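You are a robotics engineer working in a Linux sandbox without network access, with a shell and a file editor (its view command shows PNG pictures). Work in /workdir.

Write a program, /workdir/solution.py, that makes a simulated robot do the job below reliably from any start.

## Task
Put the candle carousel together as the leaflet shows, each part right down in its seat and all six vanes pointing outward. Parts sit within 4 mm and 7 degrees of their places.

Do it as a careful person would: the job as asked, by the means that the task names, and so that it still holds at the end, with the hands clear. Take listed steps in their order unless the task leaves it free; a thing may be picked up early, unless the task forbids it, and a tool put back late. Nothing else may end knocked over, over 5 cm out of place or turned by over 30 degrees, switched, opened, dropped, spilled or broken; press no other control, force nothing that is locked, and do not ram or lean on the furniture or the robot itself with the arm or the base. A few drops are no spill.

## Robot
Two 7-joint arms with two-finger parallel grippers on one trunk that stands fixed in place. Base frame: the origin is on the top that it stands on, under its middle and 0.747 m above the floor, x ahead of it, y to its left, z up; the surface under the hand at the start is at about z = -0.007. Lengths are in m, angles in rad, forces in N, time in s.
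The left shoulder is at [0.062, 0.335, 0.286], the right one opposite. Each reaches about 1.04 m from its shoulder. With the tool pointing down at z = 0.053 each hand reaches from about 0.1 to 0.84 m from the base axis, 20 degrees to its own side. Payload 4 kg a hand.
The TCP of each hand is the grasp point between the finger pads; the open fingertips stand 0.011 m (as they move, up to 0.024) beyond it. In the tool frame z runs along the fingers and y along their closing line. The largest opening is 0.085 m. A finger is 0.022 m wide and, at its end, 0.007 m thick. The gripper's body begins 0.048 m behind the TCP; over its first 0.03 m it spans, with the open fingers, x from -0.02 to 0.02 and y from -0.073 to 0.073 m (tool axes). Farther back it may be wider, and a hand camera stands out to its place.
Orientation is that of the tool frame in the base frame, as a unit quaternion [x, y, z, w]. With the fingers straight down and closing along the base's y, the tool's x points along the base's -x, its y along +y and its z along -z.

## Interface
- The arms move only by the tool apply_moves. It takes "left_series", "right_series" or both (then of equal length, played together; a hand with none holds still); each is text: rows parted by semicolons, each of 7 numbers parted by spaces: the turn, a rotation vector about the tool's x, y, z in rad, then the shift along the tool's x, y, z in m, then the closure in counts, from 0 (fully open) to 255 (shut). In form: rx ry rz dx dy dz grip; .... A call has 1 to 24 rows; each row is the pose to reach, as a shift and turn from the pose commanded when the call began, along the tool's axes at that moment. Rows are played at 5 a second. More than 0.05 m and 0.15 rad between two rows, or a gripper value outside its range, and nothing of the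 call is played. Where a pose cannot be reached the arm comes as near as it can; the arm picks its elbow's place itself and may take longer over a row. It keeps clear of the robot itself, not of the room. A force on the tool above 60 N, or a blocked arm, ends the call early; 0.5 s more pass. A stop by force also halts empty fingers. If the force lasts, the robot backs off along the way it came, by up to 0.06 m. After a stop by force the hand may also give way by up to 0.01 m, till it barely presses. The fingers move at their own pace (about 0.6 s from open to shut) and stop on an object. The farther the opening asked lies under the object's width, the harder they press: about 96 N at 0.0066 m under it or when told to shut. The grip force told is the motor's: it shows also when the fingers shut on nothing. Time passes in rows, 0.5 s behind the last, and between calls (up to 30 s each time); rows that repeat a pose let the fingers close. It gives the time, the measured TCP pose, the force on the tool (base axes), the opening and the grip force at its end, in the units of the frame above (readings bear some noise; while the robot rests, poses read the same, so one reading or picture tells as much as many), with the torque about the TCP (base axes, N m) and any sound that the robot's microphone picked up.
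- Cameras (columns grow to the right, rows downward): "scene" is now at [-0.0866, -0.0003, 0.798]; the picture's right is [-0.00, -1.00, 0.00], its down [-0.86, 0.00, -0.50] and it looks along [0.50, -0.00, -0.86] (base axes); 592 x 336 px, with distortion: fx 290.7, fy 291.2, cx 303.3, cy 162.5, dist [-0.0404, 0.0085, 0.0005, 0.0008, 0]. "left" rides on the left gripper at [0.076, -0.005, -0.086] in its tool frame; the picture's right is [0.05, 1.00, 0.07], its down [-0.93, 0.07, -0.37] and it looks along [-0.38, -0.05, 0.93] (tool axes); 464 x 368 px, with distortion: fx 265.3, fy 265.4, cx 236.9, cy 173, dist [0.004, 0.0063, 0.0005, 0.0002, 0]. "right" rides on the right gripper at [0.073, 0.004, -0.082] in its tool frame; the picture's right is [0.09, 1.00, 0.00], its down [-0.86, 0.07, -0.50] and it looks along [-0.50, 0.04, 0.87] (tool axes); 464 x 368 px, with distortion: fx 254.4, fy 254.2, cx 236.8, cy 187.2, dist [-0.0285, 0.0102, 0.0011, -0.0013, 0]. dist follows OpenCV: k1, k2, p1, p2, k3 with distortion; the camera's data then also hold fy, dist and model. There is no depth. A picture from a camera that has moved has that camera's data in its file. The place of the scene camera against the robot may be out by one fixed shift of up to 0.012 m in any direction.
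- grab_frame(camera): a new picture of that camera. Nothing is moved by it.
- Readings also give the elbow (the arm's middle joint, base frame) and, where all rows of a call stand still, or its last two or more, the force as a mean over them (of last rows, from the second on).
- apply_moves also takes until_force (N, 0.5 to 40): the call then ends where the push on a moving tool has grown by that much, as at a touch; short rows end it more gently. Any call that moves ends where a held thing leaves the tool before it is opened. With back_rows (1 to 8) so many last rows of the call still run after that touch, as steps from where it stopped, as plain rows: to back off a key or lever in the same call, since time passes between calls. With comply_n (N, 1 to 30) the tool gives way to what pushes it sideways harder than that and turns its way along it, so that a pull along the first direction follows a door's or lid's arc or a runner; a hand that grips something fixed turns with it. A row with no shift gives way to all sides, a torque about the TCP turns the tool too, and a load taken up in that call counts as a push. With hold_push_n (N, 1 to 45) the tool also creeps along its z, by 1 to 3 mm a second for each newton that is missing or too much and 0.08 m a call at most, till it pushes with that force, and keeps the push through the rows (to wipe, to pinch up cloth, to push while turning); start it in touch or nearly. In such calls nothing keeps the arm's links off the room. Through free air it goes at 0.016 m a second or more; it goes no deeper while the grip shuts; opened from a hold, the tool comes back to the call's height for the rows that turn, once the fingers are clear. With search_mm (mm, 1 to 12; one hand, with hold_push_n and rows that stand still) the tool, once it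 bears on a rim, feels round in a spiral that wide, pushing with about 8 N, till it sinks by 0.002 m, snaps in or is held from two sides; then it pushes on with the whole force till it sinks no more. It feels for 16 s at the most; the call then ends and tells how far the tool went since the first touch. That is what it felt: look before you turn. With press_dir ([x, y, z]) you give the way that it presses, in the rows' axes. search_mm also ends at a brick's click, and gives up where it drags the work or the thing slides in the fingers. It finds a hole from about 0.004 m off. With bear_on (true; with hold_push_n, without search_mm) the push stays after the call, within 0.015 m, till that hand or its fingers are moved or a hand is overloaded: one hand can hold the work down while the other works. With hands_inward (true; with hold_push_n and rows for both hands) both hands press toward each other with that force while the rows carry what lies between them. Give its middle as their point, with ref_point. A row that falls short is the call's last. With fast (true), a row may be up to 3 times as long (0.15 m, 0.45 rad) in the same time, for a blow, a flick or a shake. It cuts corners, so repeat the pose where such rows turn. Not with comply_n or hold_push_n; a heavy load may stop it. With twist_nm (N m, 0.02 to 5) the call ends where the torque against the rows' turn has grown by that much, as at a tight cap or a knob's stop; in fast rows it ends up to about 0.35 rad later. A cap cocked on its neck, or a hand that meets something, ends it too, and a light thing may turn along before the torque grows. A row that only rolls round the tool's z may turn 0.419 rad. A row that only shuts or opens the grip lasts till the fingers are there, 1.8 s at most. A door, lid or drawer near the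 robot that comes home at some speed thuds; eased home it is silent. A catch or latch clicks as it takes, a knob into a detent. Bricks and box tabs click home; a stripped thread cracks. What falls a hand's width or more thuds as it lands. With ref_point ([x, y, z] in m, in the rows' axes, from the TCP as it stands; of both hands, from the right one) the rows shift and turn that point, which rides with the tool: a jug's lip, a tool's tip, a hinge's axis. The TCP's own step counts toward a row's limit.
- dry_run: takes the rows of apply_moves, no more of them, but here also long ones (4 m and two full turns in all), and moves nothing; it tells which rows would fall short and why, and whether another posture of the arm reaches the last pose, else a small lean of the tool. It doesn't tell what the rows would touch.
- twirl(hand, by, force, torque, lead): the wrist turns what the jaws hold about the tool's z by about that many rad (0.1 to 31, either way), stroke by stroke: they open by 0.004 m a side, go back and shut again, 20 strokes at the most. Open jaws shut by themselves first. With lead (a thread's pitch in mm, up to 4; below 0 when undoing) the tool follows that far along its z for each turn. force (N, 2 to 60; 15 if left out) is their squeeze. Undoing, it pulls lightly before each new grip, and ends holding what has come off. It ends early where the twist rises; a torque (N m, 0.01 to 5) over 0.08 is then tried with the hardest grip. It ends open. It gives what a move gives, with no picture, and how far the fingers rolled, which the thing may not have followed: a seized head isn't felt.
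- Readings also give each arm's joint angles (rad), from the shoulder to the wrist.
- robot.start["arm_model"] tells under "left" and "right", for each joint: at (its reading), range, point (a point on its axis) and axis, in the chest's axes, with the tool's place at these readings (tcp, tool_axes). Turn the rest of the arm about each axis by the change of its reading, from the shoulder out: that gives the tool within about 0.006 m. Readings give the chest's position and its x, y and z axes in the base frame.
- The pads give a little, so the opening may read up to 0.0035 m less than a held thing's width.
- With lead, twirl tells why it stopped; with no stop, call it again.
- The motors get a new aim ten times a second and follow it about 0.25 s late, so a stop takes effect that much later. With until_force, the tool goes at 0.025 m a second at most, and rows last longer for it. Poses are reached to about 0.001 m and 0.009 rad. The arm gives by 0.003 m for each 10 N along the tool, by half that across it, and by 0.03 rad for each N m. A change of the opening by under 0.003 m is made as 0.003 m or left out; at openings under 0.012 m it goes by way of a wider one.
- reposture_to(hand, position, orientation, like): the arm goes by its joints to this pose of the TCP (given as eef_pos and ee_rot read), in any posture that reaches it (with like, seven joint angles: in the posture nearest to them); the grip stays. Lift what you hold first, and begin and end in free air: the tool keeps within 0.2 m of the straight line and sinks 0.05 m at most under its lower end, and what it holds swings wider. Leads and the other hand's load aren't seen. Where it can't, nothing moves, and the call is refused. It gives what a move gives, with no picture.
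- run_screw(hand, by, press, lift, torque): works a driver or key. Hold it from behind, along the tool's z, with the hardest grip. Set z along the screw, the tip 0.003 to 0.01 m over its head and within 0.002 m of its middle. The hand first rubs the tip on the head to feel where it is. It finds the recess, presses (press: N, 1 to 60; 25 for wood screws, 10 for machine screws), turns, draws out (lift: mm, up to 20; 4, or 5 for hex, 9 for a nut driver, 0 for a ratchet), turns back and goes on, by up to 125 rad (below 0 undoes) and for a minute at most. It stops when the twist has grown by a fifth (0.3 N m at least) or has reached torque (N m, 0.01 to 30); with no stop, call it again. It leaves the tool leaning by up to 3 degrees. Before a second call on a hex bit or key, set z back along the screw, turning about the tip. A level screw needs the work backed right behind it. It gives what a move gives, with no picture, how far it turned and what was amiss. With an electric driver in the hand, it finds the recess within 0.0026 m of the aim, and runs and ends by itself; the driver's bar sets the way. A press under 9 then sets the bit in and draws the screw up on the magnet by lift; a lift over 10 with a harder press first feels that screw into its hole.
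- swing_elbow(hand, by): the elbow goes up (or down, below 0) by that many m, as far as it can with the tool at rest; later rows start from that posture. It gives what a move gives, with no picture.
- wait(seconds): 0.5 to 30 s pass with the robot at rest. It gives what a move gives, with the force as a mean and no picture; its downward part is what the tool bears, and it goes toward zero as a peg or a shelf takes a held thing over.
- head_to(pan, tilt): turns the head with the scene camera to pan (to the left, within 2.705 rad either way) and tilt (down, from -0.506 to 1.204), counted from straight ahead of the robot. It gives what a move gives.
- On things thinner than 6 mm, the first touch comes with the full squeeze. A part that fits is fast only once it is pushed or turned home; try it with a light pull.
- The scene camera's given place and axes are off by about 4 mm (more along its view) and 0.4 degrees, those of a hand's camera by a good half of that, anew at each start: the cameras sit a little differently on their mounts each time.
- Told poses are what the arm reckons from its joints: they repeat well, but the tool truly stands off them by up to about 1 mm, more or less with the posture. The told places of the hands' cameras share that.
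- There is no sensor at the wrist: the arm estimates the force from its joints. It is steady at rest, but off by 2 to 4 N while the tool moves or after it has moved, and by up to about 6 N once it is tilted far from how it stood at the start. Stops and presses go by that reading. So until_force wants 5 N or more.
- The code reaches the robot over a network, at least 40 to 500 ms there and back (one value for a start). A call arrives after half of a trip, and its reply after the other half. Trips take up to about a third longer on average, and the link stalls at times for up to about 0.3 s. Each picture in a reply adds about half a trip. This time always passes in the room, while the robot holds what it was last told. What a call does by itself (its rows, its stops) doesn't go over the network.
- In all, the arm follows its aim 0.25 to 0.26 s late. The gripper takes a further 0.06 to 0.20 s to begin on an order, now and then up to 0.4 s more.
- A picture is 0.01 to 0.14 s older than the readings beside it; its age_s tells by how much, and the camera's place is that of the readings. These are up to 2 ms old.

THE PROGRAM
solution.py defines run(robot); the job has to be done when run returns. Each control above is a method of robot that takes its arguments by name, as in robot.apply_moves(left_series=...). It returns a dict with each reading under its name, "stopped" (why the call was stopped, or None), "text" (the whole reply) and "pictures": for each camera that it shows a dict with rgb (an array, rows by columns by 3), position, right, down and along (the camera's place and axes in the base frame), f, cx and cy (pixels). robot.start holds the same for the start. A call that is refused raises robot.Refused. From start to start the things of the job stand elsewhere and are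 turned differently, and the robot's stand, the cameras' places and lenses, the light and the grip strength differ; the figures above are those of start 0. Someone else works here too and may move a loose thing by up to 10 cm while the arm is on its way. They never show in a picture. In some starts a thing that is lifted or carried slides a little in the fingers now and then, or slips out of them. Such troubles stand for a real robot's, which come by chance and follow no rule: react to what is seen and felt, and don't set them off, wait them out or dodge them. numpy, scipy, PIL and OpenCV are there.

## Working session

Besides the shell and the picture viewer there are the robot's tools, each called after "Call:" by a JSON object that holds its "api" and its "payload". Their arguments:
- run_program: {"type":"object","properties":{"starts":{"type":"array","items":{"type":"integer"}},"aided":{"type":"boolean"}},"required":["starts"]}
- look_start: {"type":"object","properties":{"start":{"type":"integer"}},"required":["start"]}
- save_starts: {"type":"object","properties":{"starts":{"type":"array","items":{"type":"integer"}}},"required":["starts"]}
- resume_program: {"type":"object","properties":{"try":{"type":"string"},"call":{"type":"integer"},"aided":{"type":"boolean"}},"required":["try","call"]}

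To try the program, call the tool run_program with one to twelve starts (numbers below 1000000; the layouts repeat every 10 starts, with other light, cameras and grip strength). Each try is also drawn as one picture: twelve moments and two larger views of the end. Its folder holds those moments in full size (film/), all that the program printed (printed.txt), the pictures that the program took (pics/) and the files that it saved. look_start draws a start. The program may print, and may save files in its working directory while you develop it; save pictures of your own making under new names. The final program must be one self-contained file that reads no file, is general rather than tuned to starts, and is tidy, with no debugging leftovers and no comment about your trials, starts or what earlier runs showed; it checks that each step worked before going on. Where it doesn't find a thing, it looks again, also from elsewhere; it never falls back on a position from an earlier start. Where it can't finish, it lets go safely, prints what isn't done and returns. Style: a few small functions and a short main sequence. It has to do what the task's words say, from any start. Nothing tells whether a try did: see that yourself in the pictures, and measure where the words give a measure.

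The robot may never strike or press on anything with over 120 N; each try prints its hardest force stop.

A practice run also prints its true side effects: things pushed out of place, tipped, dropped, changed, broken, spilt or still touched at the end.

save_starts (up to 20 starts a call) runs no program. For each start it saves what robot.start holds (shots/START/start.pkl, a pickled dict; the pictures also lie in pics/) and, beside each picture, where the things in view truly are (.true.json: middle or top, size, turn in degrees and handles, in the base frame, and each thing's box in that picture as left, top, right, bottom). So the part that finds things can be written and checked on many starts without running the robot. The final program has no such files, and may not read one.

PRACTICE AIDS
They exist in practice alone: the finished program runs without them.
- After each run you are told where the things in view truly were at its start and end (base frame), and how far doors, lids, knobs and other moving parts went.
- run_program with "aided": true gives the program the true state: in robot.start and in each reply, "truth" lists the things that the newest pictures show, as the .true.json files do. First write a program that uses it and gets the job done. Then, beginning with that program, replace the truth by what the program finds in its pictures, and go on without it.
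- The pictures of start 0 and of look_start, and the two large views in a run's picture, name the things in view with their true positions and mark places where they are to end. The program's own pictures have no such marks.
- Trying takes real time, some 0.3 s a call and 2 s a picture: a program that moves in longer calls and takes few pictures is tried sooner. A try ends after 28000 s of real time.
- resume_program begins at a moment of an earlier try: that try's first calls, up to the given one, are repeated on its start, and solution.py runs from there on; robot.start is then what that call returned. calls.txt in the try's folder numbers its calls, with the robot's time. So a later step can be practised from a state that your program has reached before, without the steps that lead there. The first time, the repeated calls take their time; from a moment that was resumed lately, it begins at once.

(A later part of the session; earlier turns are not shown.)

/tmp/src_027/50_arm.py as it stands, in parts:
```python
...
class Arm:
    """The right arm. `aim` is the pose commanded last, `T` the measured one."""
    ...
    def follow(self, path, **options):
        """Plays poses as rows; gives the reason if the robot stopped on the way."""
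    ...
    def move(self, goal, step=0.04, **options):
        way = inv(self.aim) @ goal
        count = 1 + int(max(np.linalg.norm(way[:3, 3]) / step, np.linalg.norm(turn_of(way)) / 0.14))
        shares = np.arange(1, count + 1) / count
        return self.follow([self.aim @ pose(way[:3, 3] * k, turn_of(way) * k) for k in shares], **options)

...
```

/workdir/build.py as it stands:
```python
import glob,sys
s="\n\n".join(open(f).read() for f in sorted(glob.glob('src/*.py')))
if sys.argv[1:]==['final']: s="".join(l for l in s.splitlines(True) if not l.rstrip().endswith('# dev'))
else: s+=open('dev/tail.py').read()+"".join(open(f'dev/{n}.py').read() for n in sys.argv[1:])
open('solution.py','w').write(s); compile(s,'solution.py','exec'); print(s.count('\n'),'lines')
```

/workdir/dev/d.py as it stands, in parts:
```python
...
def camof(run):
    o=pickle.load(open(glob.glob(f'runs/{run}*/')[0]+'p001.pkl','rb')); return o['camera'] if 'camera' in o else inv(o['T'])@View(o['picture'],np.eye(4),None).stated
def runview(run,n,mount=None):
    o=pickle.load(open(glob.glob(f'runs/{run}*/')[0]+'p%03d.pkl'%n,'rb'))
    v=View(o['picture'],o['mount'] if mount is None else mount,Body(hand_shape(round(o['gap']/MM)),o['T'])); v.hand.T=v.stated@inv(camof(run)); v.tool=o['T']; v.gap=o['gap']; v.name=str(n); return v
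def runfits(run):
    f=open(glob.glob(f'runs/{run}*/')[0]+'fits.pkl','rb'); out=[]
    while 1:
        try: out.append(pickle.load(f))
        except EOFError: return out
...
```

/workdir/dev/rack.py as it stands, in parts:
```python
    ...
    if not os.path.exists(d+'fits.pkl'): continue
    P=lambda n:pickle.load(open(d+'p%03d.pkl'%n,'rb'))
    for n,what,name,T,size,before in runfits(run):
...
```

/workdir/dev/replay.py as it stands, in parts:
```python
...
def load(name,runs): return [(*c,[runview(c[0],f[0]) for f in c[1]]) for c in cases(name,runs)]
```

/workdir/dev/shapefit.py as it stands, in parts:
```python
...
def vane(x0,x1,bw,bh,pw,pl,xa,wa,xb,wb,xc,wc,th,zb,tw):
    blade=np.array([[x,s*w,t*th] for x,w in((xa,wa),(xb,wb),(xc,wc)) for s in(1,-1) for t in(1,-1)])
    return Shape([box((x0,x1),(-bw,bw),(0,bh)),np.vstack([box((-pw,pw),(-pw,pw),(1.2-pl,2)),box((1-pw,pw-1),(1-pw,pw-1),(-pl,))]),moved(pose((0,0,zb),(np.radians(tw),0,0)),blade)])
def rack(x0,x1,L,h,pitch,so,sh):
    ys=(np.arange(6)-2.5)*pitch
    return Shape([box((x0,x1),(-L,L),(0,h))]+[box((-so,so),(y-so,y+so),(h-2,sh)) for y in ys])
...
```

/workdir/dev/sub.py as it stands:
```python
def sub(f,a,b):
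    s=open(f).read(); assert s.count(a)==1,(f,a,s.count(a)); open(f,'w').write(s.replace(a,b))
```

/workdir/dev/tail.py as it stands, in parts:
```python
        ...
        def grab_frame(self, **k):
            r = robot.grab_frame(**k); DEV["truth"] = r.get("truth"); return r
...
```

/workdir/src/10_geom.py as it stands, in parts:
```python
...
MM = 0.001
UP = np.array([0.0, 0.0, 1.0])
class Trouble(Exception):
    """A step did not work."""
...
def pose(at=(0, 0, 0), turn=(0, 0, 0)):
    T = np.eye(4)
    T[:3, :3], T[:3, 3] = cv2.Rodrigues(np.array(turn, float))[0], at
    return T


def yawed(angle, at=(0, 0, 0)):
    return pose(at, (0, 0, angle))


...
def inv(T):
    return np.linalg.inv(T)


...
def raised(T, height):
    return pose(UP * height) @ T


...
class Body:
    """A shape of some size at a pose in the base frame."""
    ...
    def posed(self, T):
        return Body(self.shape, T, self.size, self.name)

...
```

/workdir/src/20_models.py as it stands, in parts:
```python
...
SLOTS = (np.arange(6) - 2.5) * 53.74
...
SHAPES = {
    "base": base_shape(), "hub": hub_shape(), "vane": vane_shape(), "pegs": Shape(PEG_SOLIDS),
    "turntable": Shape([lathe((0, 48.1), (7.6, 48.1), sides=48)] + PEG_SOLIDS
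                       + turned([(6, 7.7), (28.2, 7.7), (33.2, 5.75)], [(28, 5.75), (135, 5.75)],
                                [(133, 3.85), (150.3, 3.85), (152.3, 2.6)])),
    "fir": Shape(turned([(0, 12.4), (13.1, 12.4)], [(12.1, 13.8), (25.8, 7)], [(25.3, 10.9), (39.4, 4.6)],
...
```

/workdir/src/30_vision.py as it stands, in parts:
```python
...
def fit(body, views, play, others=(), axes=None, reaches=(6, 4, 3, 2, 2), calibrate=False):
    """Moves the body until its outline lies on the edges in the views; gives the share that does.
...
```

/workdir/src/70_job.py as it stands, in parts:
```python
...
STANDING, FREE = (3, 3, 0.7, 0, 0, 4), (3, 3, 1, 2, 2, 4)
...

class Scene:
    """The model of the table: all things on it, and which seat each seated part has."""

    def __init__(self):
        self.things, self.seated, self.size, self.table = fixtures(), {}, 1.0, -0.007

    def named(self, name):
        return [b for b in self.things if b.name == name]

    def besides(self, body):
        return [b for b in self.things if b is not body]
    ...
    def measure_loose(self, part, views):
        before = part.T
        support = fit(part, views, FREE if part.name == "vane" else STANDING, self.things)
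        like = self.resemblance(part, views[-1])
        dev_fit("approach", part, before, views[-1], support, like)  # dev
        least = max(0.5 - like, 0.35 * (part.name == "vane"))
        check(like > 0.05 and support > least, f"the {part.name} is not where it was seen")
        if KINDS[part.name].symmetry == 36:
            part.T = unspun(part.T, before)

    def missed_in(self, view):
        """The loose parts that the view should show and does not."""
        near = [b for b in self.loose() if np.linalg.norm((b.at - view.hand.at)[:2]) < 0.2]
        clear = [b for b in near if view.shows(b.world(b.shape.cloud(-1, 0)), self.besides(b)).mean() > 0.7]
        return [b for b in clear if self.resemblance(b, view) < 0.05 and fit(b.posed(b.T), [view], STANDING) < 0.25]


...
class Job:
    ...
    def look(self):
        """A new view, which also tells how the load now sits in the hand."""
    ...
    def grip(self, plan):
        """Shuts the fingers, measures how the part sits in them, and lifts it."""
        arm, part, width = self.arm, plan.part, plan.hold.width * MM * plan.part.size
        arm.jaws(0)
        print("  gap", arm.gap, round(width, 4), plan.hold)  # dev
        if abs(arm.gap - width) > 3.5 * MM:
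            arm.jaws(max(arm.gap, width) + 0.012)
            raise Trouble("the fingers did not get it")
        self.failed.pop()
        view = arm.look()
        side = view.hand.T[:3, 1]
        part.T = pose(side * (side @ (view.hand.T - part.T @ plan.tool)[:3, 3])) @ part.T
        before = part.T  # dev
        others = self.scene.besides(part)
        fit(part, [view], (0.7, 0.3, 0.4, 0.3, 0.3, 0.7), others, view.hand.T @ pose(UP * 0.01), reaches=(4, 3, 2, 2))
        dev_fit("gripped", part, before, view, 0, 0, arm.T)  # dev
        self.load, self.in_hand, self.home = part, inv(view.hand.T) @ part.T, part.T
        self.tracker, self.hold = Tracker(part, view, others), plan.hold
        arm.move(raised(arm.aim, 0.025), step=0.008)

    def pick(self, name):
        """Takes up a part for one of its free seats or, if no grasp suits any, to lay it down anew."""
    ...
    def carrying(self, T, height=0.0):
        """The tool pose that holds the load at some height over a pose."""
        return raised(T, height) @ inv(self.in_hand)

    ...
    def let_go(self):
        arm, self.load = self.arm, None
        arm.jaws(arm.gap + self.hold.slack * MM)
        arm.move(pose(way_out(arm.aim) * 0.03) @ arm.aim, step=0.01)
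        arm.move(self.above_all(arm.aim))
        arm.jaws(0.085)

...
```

```bash
cd /workdir && cat > dev/raw.py <<'E'
# usage: raw.py RUN cols k x0,y0,x1,y1 n n n
import sys,pickle,glob,cv2,numpy as np
run,cols,k,crop=sys.argv[1:5]; c=list(map(int,crop.split(','))); ims=[]; cols=int(cols)
for n in sys.argv[5:]:
    r=run
    if ':' in n: r,n=n.split(':')
    im=pickle.load(open(glob.glob(f'runs/{r}*/')[0]+'p%03d.pkl'%int(n),'rb'))['picture']['rgb']
    im=cv2.resize(np.ascontiguousarray(np.uint8(im)[c[1]:c[3],c[0]:c[2],::-1]),None,fx=float(k),fy=float(k),interpolation=cv2.INTER_CUBIC); cv2.putText(im,n,(3,16),0,.6,(0,255,255),2); ims.append(im)
while len(ims)%cols: ims.append(ims[0]*0)
cv2.imwrite('v/s.png',np.vstack([np.hstack(ims[i:i+cols]) for i in range(0,len(ims),cols)]))
E
python dev/raw.py 032_start196 4 1.2 0,150,320,330 1 2 3 4 5 6 7
```

```text
(no output)
```

View /workdir/v/s.png

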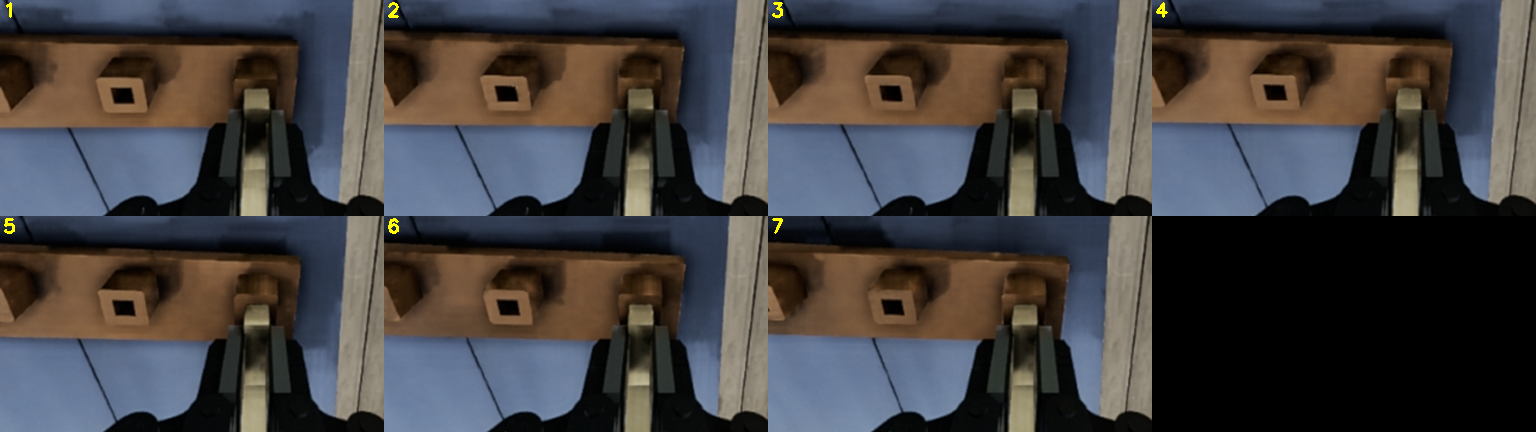

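```bash
cd /workdir && cat > dev/exp1.py <<'E'

def run(robot):
    robot.start["pictures"] = robot.grab_frame(camera="right")["pictures"]
    arm = Arm(robot); arm.closure = 255
    arm.move(raised(arm.aim, 5 * MM)); arm.look()
    T = arm.aim; P = pose(UP * 0.032)
    for turn in ((0,0,1.5),(0,0,-1.5),(0,1.5,0),(0,-1.5,0),(1.5,0,0),(-1.5,0,0),(0,0,0)):
        arm.move(T @ P @ pose(turn=np.radians(turn)) @ inv(P)); arm.look()
E
python build.py exp1
```

```text
1400 lines
```

Call:
{"api": "resume_program", "payload": {"try": "031_start196", "call": 418, "aided": true}}

```text
start 196: the program ran to its end; ended at 832 s after 17 calls; force stops 0; side effects: cc vane1 is still touched; picture: runs/033_start196/film.png
truly, at the start (base frame, m): carousel base middle [0.414, -0.212, 0.011], turned -9.0 degrees; turntable middle [0.191, -0.073, 0.065], turned -1.0 degrees; toy fir middle [0.158, 0.077, 0.02], turned 135.0 degrees; toy snowman middle [0.259, 0.079, 0.019], turned 9.0 degrees; turned post middle [0.285, 0.022, 0.054], turned 121.0 degrees; turned post middle [0.212, 0.043, 0.054], turned 168.0 degrees; cross beam middle [0.443, 0.025, -0.004], turned -34.0 degrees; small candle middle [0.399, -0.003, 0.024], turned 161.0 degrees; small candle middle [0.311, 0.073, 0.024], turned 121.0 degrees; small candle middle [0.189, 0.132, 0.024], turned 157.0 degrees; small candle middle [0.079, 0.149, 0.024], turned 165.0 degrees; vane hub middle [0.563, -0.074, 0.003], turned -149.0 degrees; vane middle [0.773, -0.219, 0.012], turned -45.0 degrees; vane middle [0.736, -0.257, 0.012], turned -45.0 degrees; vane middle [0.698, -0.294, 0.012], turned -45.0 degrees; vane middle [0.661, -0.332, 0.012], turned -45.0 degrees
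truly, at the end (base frame, m): carousel base middle [0.413, -0.21, 0.011], turned -9.0 degrees; turntable middle [0.413, -0.21, 0.085], turned -15.0 degrees; toy fir middle [0.421, -0.18, 0.047], turned 127.0 degrees; turned post middle [0.34, -0.198, 0.071], turned 123.0 degrees; cross beam middle [0.413, -0.21, 0.125], turned -9.0 degrees; small candle middle [0.44, -0.281, 0.043], turned 86.0 degrees; small candle middle [0.365, -0.269, 0.043], turned 91.0 degrees; small candle middle [0.387, -0.139, 0.043], turned -95.0 degrees; vane hub middle [0.413, -0.21, 0.155], turned -128.0 degrees; vane middle [0.771, -0.22, 0.018], turned -45.0 degrees; vane middle [0.388, -0.149, 0.166], turned 112.0 degrees; vane middle [0.478, -0.22, 0.167], turned -8.0 degrees; vane middle [0.437, -0.272, 0.166], turned -68.0 degrees; vane middle [0.372, -0.262, 0.165], turned -128.0 degrees; vane middle [0.347, -0.201, 0.165], turned 172.0 degrees; vane rack middle [0.648, -0.285, 0.002], turned 134.0 degrees
      mv t=825 [ 744. -193.   46.] e [-0.2 -0.7 -0.3] [ 0.1 -0.   0. ] F [0.8, 0.2, -3.5] gap 9.7 [ 0.2  1.1 -0.   0.8  0.1  1.1  2.1]   
      mv t=826 [ 744. -193.   47.] e [ 0.3 -0.6  0.8] [ 0.  -0.2  0.1] F [1.3, -0.7, -4.9] gap 9.7 [ 0.2  1.1 -0.   0.8  0.1  1.1  2. ]   
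      mv t=827 [ 744. -192.   47.] e [ 0.3 -0.2  0.7] [0.  0.1 0.1] F [-0.1, 0.1, -3.2] gap 9.7 [ 0.2  1.1 -0.   0.8  0.1  1.1  2.1]   
      mv t=828 [ 744. -193.   47.] e [-0.4 -0.2  1. ] [-0.  -0.   0.1] F [1.5, -0.3, -2.7] gap 9.7 [ 0.2  1.1 -0.   0.8  0.1  1.2  2.1]   
      mv t=829 [ 744. -192.   48.] e [ 0.4 -0.6  1.3] [-0.   0.3  0.1] F [-1.6, 0.2, -2.7] gap 9.7 [0.3 1.1 0.  0.8 0.1 1.1 2.1]   
      mv t=830 [ 744. -192.   47.] e [-0.9 -0.3  0.9] [-0.2  0.1 -0.2] F [0.4, 0.1, -1.5] gap 9.7 [ 0.2  1.2 -0.   0.7  0.1  1.2  2.1]   
      mv t=831 [ 743. -193.   47.] e [-0.5 -0.5  0.3] [ 0.1 -0.  -0.1] F [-1.1, -1.3, -0.2] gap 9.7 [ 0.2  1.1 -0.   0.9  0.1  1.1  2.1]   
      mv t=832 [ 744. -193.   47.] e [-0.4 -1.   1. ] [0.3 0.  0. ] F [-1.3, -0.4, -3.4] gap 9.7 [ 0.2  1.1 -0.   0.8  0.1  1.1  2.1]
```

Call:
{"api": "resume_program", "payload": {"try": "031_start197", "call": 364, "aided": true}}

```text
start 197: the program ran to its end; ended at 746 s after 17 calls; force stops 0; side effects: cc vane3 is still touched; picture: runs/034_start197/film.png
truly, at the start (base frame, m): carousel base middle [0.38, -0.15, 0.014], turned 166.0 degrees; turntable middle [0.14, -0.052, 0.069], turned 156.0 degrees; toy fir middle [0.337, 0.19, 0.023], turned -82.0 degrees; toy snowman middle [0.079, 0.129, 0.022], turned -108.0 degrees; turned post middle [0.259, -0.019, 0.057], turned 139.0 degrees; turned post middle [0.286, 0.048, 0.057], turned 155.0 degrees; cross beam middle [0.467, -0.012, 0.0], turned 140.0 degrees; small candle middle [0.359, 0.079, 0.027], turned 121.0 degrees; small candle middle [0.251, 0.082, 0.027], turned 107.0 degrees; small candle middle [0.149, 0.133, 0.027], turned 110.0 degrees; small candle middle [0.211, 0.159, 0.027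], turned 151.0 degrees; vane hub middle [0.624, -0.107, 0.006], turned 154.0 degrees; vane middle [0.723, -0.257, 0.015], turned -42.0 degrees; vane middle [0.687, -0.296, 0.015], turned -42.0 degrees; vane middle [0.652, -0.335, 0.015], turned -42.0 degrees; vane middle [0.616, -0.374, 0.015], turned -42.0 degrees
truly, at the end (base frame, m): carousel base middle [0.38, -0.15, 0.014], turned 166.0 degrees; turntable middle [0.38, -0.15, 0.088], turned -176.0 degrees; toy fir middle [0.378, -0.119, 0.051], turned -2.0 degrees; toy snowman middle [0.382, -0.181, 0.049], turned 32.0 degrees; turned post middle [0.308, -0.132, 0.074], turned 115.0 degrees; turned post middle [0.451, -0.168, 0.074], turned 117.0 degrees; cross beam middle [0.38, -0.15, 0.128], turned 166.0 degrees; small candle middle [0.432, -0.096, 0.046], turned 50.0 degrees; small candle middle [0.401, -0.222, 0.046], turned -71.0 degrees; small candle middle [0.359, -0.078, 0.046], turned 79.0 degrees; small candle middle [0.327, -0.205, 0.046], turned 77.0 degrees; vane hub middle [0.38, -0.15, 0.158], turned -179.0 degrees; vane middle [0.34, -0.19, 0.03], turned 143.0 degrees; vane middle [0.446, -0.148, 0.169], turned 1.0 degrees; vane middle [0.653, -0.335, 0.022], turned -42.0 degrees; vane middle [0.617, -0.374, 0.015], turned -42.0 degrees
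      mv t=736 [ 630. -314.   51.] e [-0.6 -0.2  0.5] [0. 0. 0.] F [0.3, -0.3, -0.9] gap 9.5 [-0.1  1.  -0.1  1.1 -0.1  1.2  2.5]   
      mv t=737 [ 630. -313.   51.] e [-0.7  0.2  0. ] [-0.2 -0.1 -0.1] F [0.7, -1.2, -2.0] gap 9.1 [-0.1  1.  -0.1  1.1 -0.1  1.2  2.5]   
      mv t=738 [ 630. -314.   51.] e [-0.7 -0.2  0.3] [-0.4 -0.3  0. ] F [-0.1, -2.0, 0.3] gap 9.1 [-0.1  1.  -0.1  1.1 -0.1  1.2  2.5]   
      mv t=739 [ 631. -314.   51.] e [0.  0.  0.1] [-0.3 -0.3 -0. ] F [0.8, -0.6, -1.0] gap 9.1 [-0.1  1.  -0.1  1.1 -0.1  1.3  2.5]   
      mv t=740 [ 630. -313.   52.] e [-0.1  0.3  0.9] [-0.1 -0.2 -0.1] F [-0.2, -2.8, -0.8] gap 9.1 [-0.1  1.  -0.1  1.1 -0.1  1.2  2.5]   
      mv t=742 [ 630. -313.   52.] e [-0.8  0.1  1.2] [-0.4 -0.4  0.1] F [-1.3, -2.0, -1.5] gap 9.1 [-0.1  1.  -0.1  1.1 -0.1  1.3  2.5]   
      mv t=743 [ 630. -314.   51.] e [-0.  -0.1 -0.2] [-0.2 -0.2 -0.2] F [-0.8, -1.6, -0.7] gap 9.1 [-0.1  1.  -0.1  1.1 -0.1  1.2  2.5]   
      mv t=745 [ 630. -314.   52.] e [-0.6  0.   0.7] [-0.1 -0.5 -0.1] F [-0.9, -0.6, -0.2] gap 9.1 [-0.1  1.  -0.1  1.1 -0.1  1.2  2.5]
```

```bash
cd /workdir && python dev/raw.py 033_start196 4 0.9 0,130,464,330 1 2 3 4 5 6 7 8 034:1 034:2 034:3 034:4 034:5 034:6 034:7 034:8
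```

```text
(no output)
```

View /workdir/v/s.png

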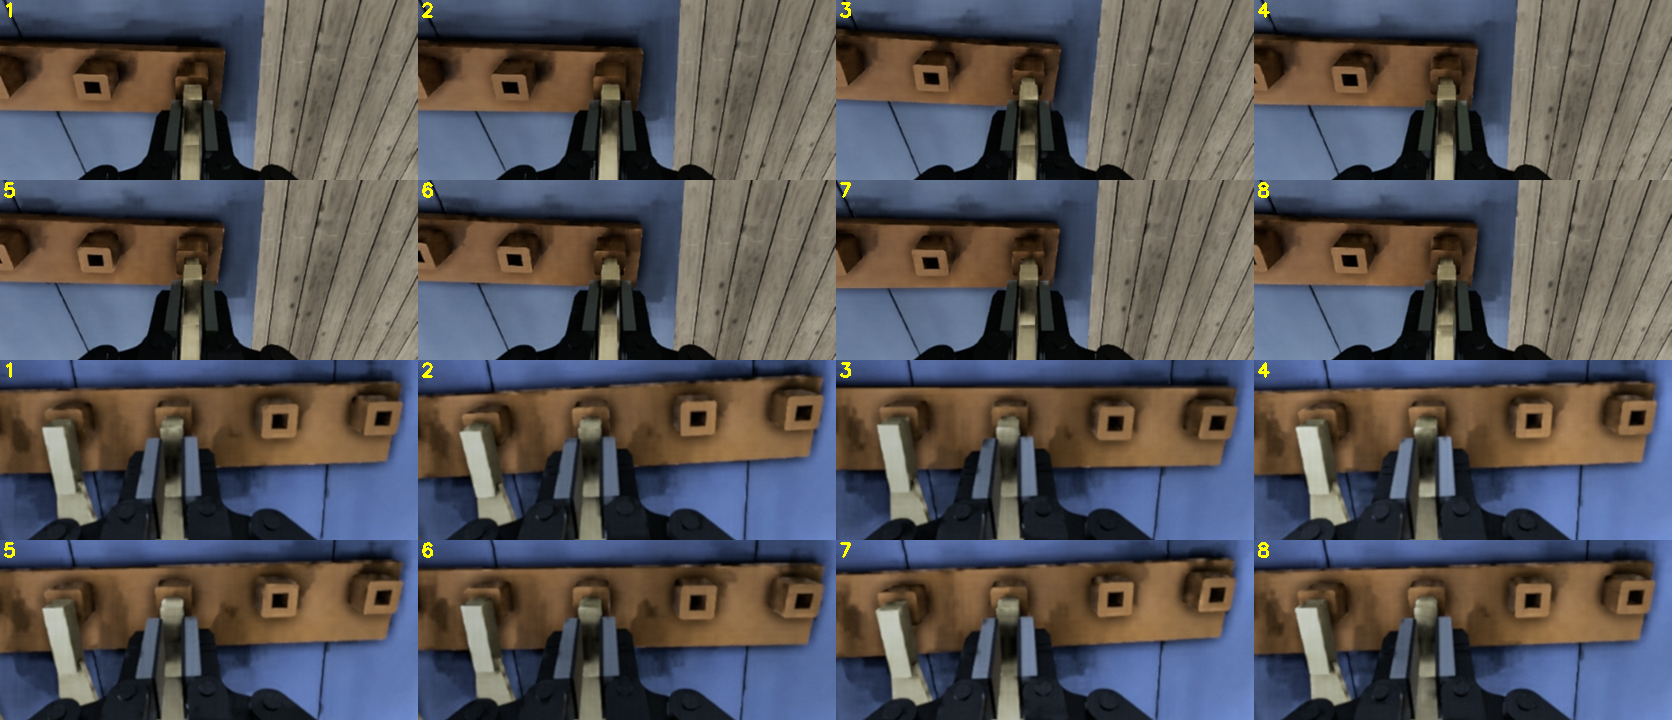

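```bash
cd /workdir && export OMP_NUM_THREADS=1 OPENBLAS_NUM_THREADS=1; cat src/40_search.py; python - <<'E'
import pickle,glob,collections
c=collections.Counter()
for d in glob.glob('runs/03[01]*/'):
    for n in (1,2,3,60,70):
        for t in pickle.load(open(d+'p%03d.pkl'%n,'rb'))['truth'] or []:
            if t['name']=='vane' and t['centre'][2]<.05: c[round(t['tilt'],1)]+=1
print(c); print(t)
E
```

```text
# ---------------------------------------------------------------- finding by colour and shape

# log(red / green), log(blue / green) and a fifth of the log brightness, each less that of the grey gripper
COLOURS = {"table": [(-0.29, 0.12, 0.26), (-0.16, 0.22, 0.26), (-0.08, 0.28, 0.26), (-0.14, 0.08, 0.26),
                     (-0.14, 0.04, 0.02), (-0.05, 0.12, 0.02)],
           "green": [(-0.48, -0.35, 0.06)], "white": [(0.01, -0.02, 0.29), (0.01, -0.02, 0.14)],
           "red": [(0.9, 0.15, 0.09), (0.82, -0.28, 0.09), (1.3, 0.3, 0.12)],
           "pale": [(0.12, -0.21, 0.32), (0.08, -0.32, 0.22)], "wood": [(0.35, -0.28, 0.22), (0.34, -0.4, 0.1)]}
# Pale wood in full light is nearly white, so this shade counts only where pale wood is looked for.
GLARE = (0.09, -0.12, 0.36)


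def tint(view, colour, known=()):
    """For each pixel, how surely it has the colour and how much it counts beside the known things."""
    logs = np.log(np.float32(view.rgb) + 10) @ np.float32([[1, 0, 1 / 15], [-1, -1, 1 / 15], [0, 1, 1 / 15]])
    logs -= np.median(logs[ndimage.binary_erosion(view.cover(view.hand, 0), iterations=8)], 0)
    colours = {**COLOURS, "pale": COLOURS["pale"] + [GLARE] * (colour == "pale")}
    near = {name: np.min([cv2.subtract(logs, (*c, 0)) ** 2 @ np.ones(3, np.float32) for c in shades], 0) ** -2
            for name, shades in colours.items()}
    sure = near[colour] / sum(near.values())
    weight = 1 - np.float32(np.any([view.cover(body, 3) for body in (view.hand, *view.held)], 0))
    if colour == "white":
        weight *= np.clip((logs[..., 2] - 0.13) / 0.06, 0.1, 1)
    for body in known:
        cover = view.cover(body, 1)
        sure[cover] *= sure[cover] * (KINDS[body.name].colour != colour)
        weight[cover] *= 0.25 + 0.75 * sure[cover]
    return view, np.dstack([sure * weight, weight])


def sample(view, layers, points):
    """Mean of the layers over each row of points."""
    uv = np.rint(view.project(points)).astype(np.int32)
    height, width = layers.shape[:2]
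    padded = np.pad(layers, ((1, 1), (1, 1), (0, 0)))
    return padded[np.clip(uv[..., 1], -1, height) + 1, np.clip(uv[..., 0], -1, width) + 1].mean(1)


def share(tints, points, unseen=0):
    """For each row of points, the share of the colour among what the views show there."""
    sure, seen = sum(sample(*t, points) for t in tints).T
    return (sure + 0.3 * unseen) / (seen + 0.3)


def likeness(body, tints):
    """How fully the body's silhouettes have its colour, less how much of it lies around them."""
    sums = np.zeros((2, 2))
    for view, layers in tints:
        inside, near, far = (view.cover(body, grow) for grow in (0, 1, 5))
        sums += [layers[part].sum(0) / (part.sum() + 20) for part in (inside, far & ~near)]
    return sums[0, 0] / (sums[0, 1] + 0.1) - (sums[1, 0] + 0.1) / (sums[1, 1] + 0.1)


def bare_table(views, height):
    """A grid of points 5 mm apart at the table's height, and which of them show the bare top."""
    grid = np.dstack(np.meshgrid(np.arange(-0.1, 1.1, 5 * MM), np.arange(-0.8, 0.6, 5 * MM), height))
    blue = share([tint(v, "table") for v in views], grid.reshape(-1, 1, 3)).reshape(grid.shape[:2]) > 0.6
    labels, _ = ndimage.label(ndimage.binary_opening(blue, iterations=2))
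    return grid, np.uint8(labels == 1 + np.bincount(labels.ravel(), minlength=2)[1:].argmax())


def table_spots(views, height):
    grid, bare = bare_table(views, height)
    check(bare.any(), "the table is not found")
    return grid[cv2.fillConvexPoly(bare, cv2.convexHull(cv2.findNonZero(bare)), 1) > 0]


def free_spot(views, height, known):
    """The spot in easy reach that has the most bare table around it."""
    grid, bare = bare_table(views, height)
    for body in known:
        cells = (body.world(body.shape.corners) - grid[0, 0])[:, :2] / (5 * MM)
        cv2.fillConvexPoly(bare, cv2.convexHull(np.int32(cells)), 0)
    handy = (abs(np.linalg.norm((grid - SHOULDER)[..., :2], axis=2) - 0.5) < 0.12) & (grid[..., 0] > 0.27)
    return grid[handy][ndimage.distance_transform_edt(bare)[handy].argmax()]


def resting(name, size, down):
    """The pose of a part on the plane z = 0, with its middle over the origin and one of its directions down."""
    T = aligning(unit(np.array(down)), -UP)
    x, y, _ = moved(T, SHAPES[name].cloud(-1, 0)).mean(0)
    return pose(np.multiply((x, y, moved(T, SHAPES[name].corners)[:, 2].min()), -size)) @ T


def rest_poses(name, size):
    """The ways a part can rest on the table; the first of a vane is in the rack."""
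    return [raised(resting(name, size, down), 8.6 * MM * size * (name == "vane" and k == 0))
            for k, down in enumerate(KINDS[name].downs)]


def guesses(body, spots, tints, count):
    """The likeliest poses, apart from each other, of a body that rests as it does now."""
    width = max(2 * MM, 0.02 * np.ptp(body.shape.corners))
    core, rim = body.shape.cloud(-1, 0), body.shape.cloud(width, 3 * width)
    thickest = body.world(core[(body.shape.distance(core) + 0.05 * np.linalg.norm(core - core.mean(0), axis=1)).argmin()])
    core, rim = body.world(core[:150]), body.world(rim[~body.shape.hides(rim, body.local(UP))][:150])

    def ranked(poses, points):
        score = share(tints, moved(poses, core[:points])) - 0.6 * share(tints, moved(poses, rim[:points]), 1)
        return poses[np.argsort(-score)]

    places = spots[share(tints, (spots + thickest * UP)[:, None]) > 0.25]
    turns = around(36)[:36 // KINDS[body.name].symmetry if body.T[2, 2] > 0.999 else 36]
    poses = placings(places[::1 + len(places) * len(turns) // 30000], turns) @ pose(thickest * [-1, -1, 0])
    poses = ranked(ranked(poses, 12)[:2500], 80)
    nearby = placings(box(*[(-4, -2, 0, 2, 4)] * 2, [0]) * width / 2, np.radians([-6, -3, 0, 3, 6]))
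    for _ in range(count):
        if len(poses):
            yield ranked(poses[0] @ nearby, 150)[0] @ body.T
            poses = poses[np.linalg.norm(poses[:, :2, 3] - poses[0, :2, 3], axis=1) > 0.02]


def find(name, size, spots, views, known, count=1):
    """The best matches for a part among all that is not known yet."""
    tints, found = [tint(v, KINDS[name].colour, known) for v in views], []
    reaches = (10, 7) * (np.ptp(SHAPES[name].corners) > 0.17).item() + (5, 4, 3, 2)
    for rest in rest_poses(name, size):
        for T in guesses(Body(SHAPES[name], rest, size, name), spots, tints, 1 if name == "base" else 2 * count + 1):
            for turn in around(24)[:{"base": 12, "hub": 4}.get(name, 1)]:
                body = Body(SHAPES[name], T @ yawed(turn), size, name)
                support = fit(body, views, (4, 4, 1, 0, 0, 5), known, reaches=reaches)
                body.dbg = (likeness(body, tints), support)  # dev
                found.append((likeness(body, tints) * support ** 0.5, body))
    best = []
    for score, body in sorted(found, key=lambda f: -f[0]):
        if score > KINDS[name].least and not any(overlap(body, other) for other in best + list(known)):
            if not best or likeness(body, [tint(v, KINDS[name].colour, known + best) for v in views]) > 0.6 * score:
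                best.append(body)
    print("found", name, *[f"{(b.at / MM).round()}{np.round(b.dbg, 2)}{np.degrees(np.arccos(b.T[2, 2].clip(-1, 1))):.0f}" for b in best[:count + 1]])  # dev
    if 0 < len(best) < count:
        return best + find(name, size, spots, views, known + best, count - len(best))
    return best[:count]


def right_way_up(hub, views, others):
    """The hub's pose or that pose turned over, by which face shows the holes for the vanes."""
    over = hub.T @ pose(UP * hub.shape.corners[:, 2].max() * hub.size, (np.pi, 0, 0))
    return max(hub.T, over, key=lambda T: evidence(hub.posed(T), views, others))


def overlap(one, other):
    return (other.distance(one.world(one.shape.cloud(-1, 0))) < 2 * MM).mean() > 0.15 or (
        one.name == other.name and np.linalg.norm((one.middle - other.middle)[:2]) < 0.012)
Counter({3: 270, 27: 40, 86: 10})
{'name': 'vane', 'centre': [0.667, -0.258, 0.014], 'size': [0.104, 0.041, 0.032], 'yaw': -39.0, 'tilt': 3, 'foot_top_z': [-0.005, 0.032]}
```

```bash
cd /workdir && export OMP_NUM_THREADS=1 OPENBLAS_NUM_THREADS=1; rm -rf /tmp/src_031; cp -r src /tmp/src_031; python - <<'E'
exec(open('dev/sub.py').read())
f='src/70_job.py'
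sub(f,'''FREE if part.name == "vane" else STANDING''','''FREE if part.name == "vane" and not racked(part) else STANDING''')
sub(f,'''    def missed_in(self, view):''','''    def rack_under(self, vane, view):
        """How well the view bears out a rack with the vane in one of its sockets."""
        sockets = [vane.T @ pose(np.array([0, y, -22.2]) * MM * self.size, (0, -0.05, 0)) for y in SLOTS]
        return max(fit(Body(SHAPES["rack"], T, self.size), [view], (0.3, 0.3, 1, 2, 2, 2), [vane], vane.T) for T in sockets)

    def missed_in(self, view):''')
sub(f,'''

class Scene:''','''

def racked(part):
    return part.name == "vane" and part.T[2, 2] > 0.98


class Scene:''')
sub(f,'''        self.failed.pop()
        view = arm.look()''','''        view = arm.look()''')
sub(f,'''        arm.move(raised(arm.aim, 0.025), step=0.008)

''','''        self.lift()
        self.failed.pop()

    def lift(self):
        """Raises the load, twisting it slightly to and fro so that a vane comes out of the rack."""
        arm, axis = self.arm, pose(self.load.at)
        arm.follow([axis @ yawed(0.03 * np.sin(k * np.pi / 3), UP * k * 2 * MM) @ inv(axis) @ arm.aim for k in range(1, 13)])
        if racked(self.load):
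            view = arm.look()
            down, up = (self.scene.rack_under(self.load.posed(T), view) for T in (self.home, view.hand.T @ self.in_hand))
            print("  RACK", round(down, 2), round(up, 2))  # dev
            if up > down:
                arm.move(self.carrying(self.home), until_force=7)
                self.let_go()
                raise Trouble("the rack came up with it")

''')
E
cat > dev/t1.py <<'E'
exec(open('dev/d.py').read())
F=[f for f in runfits('031_start196') if f[0]==126][0]; v0=runview('031_start196',126); mount=v0.mount
S=Scene(); S.size=F[4]; vane=Body(SHAPES['vane'],F[3],F[4],'vane'); ih=inv(v0.hand.T)@vane.T
for run,ns in (('031_start196',[126,127]),('032_start196',range(1,8)),('033_start196',[1,8])):
    for n in ns:
        v=runview(run,n,mount); v.hand.T=v.stated@inv(camof('031_start196')); t=time.time()
        print(run,n,[round(S.rack_under(vane.posed(T),v),2) for T in (vane.T,v.hand.T@ih)],round(time.time()-t,1))
out=[]
for d in sorted(glob.glob('runs/031*/')):
    run=d[5:-1]
    for n,what,name,T,size,before in runfits(run):
        if what=='gripped' and name=='vane' and T[2,2]>.98:
            S.size=size; vane=Body(SHAPES['vane'],T,size,'vane'); v0=runview(run,n); v=runview(run,n-1)
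            out.append([S.rack_under(vane,v0),S.rack_under(vane.posed(raised(T,-.024)),v0),S.rack_under(vane,v),S.rack_under(vane.posed(raised(T,.024)),v)])
print(np.percentile(out,[0,5,50,95,100],axis=0).round(2)); out=np.array(out); print((out[:,0]-out[:,1]).min(),(out[:,2]-out[:,3]).min())
E
python dev/t1.py
```

```text
031_start196 126 [np.float64(0.49), np.float64(0.49)] 0.3
031_start196 127 [np.float64(0.05), np.float64(0.35)] 0.3
032_start196 1 [np.float64(0.45), np.float64(0.47)] 0.2
032_start196 2 [np.float64(0.46), np.float64(0.53)] 0.2
032_start196 3 [np.float64(0.36), np.float64(0.51)] 0.2
032_start196 4 [np.float64(0.25), np.float64(0.54)] 0.2
032_start196 5 [np.float64(0.25), np.float64(0.53)] 0.2
032_start196 6 [np.float64(0.14), np.float64(0.48)] 0.2
032_start196 7 [np.float64(0.07), np.float64(0.43)] 0.2
033_start196 1 [np.float64(0.34), np.float64(0.51)] 0.2
033_start196 8 [np.float64(0.45), np.float64(0.24)] 0.2
[[0.17 0.03 0.19 0.03]
 [0.23 0.08 0.22 0.06]
 [0.5  0.11 0.51 0.11]
 [0.59 0.32 0.61 0.25]
 [0.64 0.34 0.66 0.33]]
0.05448002251727185 0.10736201920023616
```

```bash
cd /workdir && python build.py
```

```text
1414 lines
```

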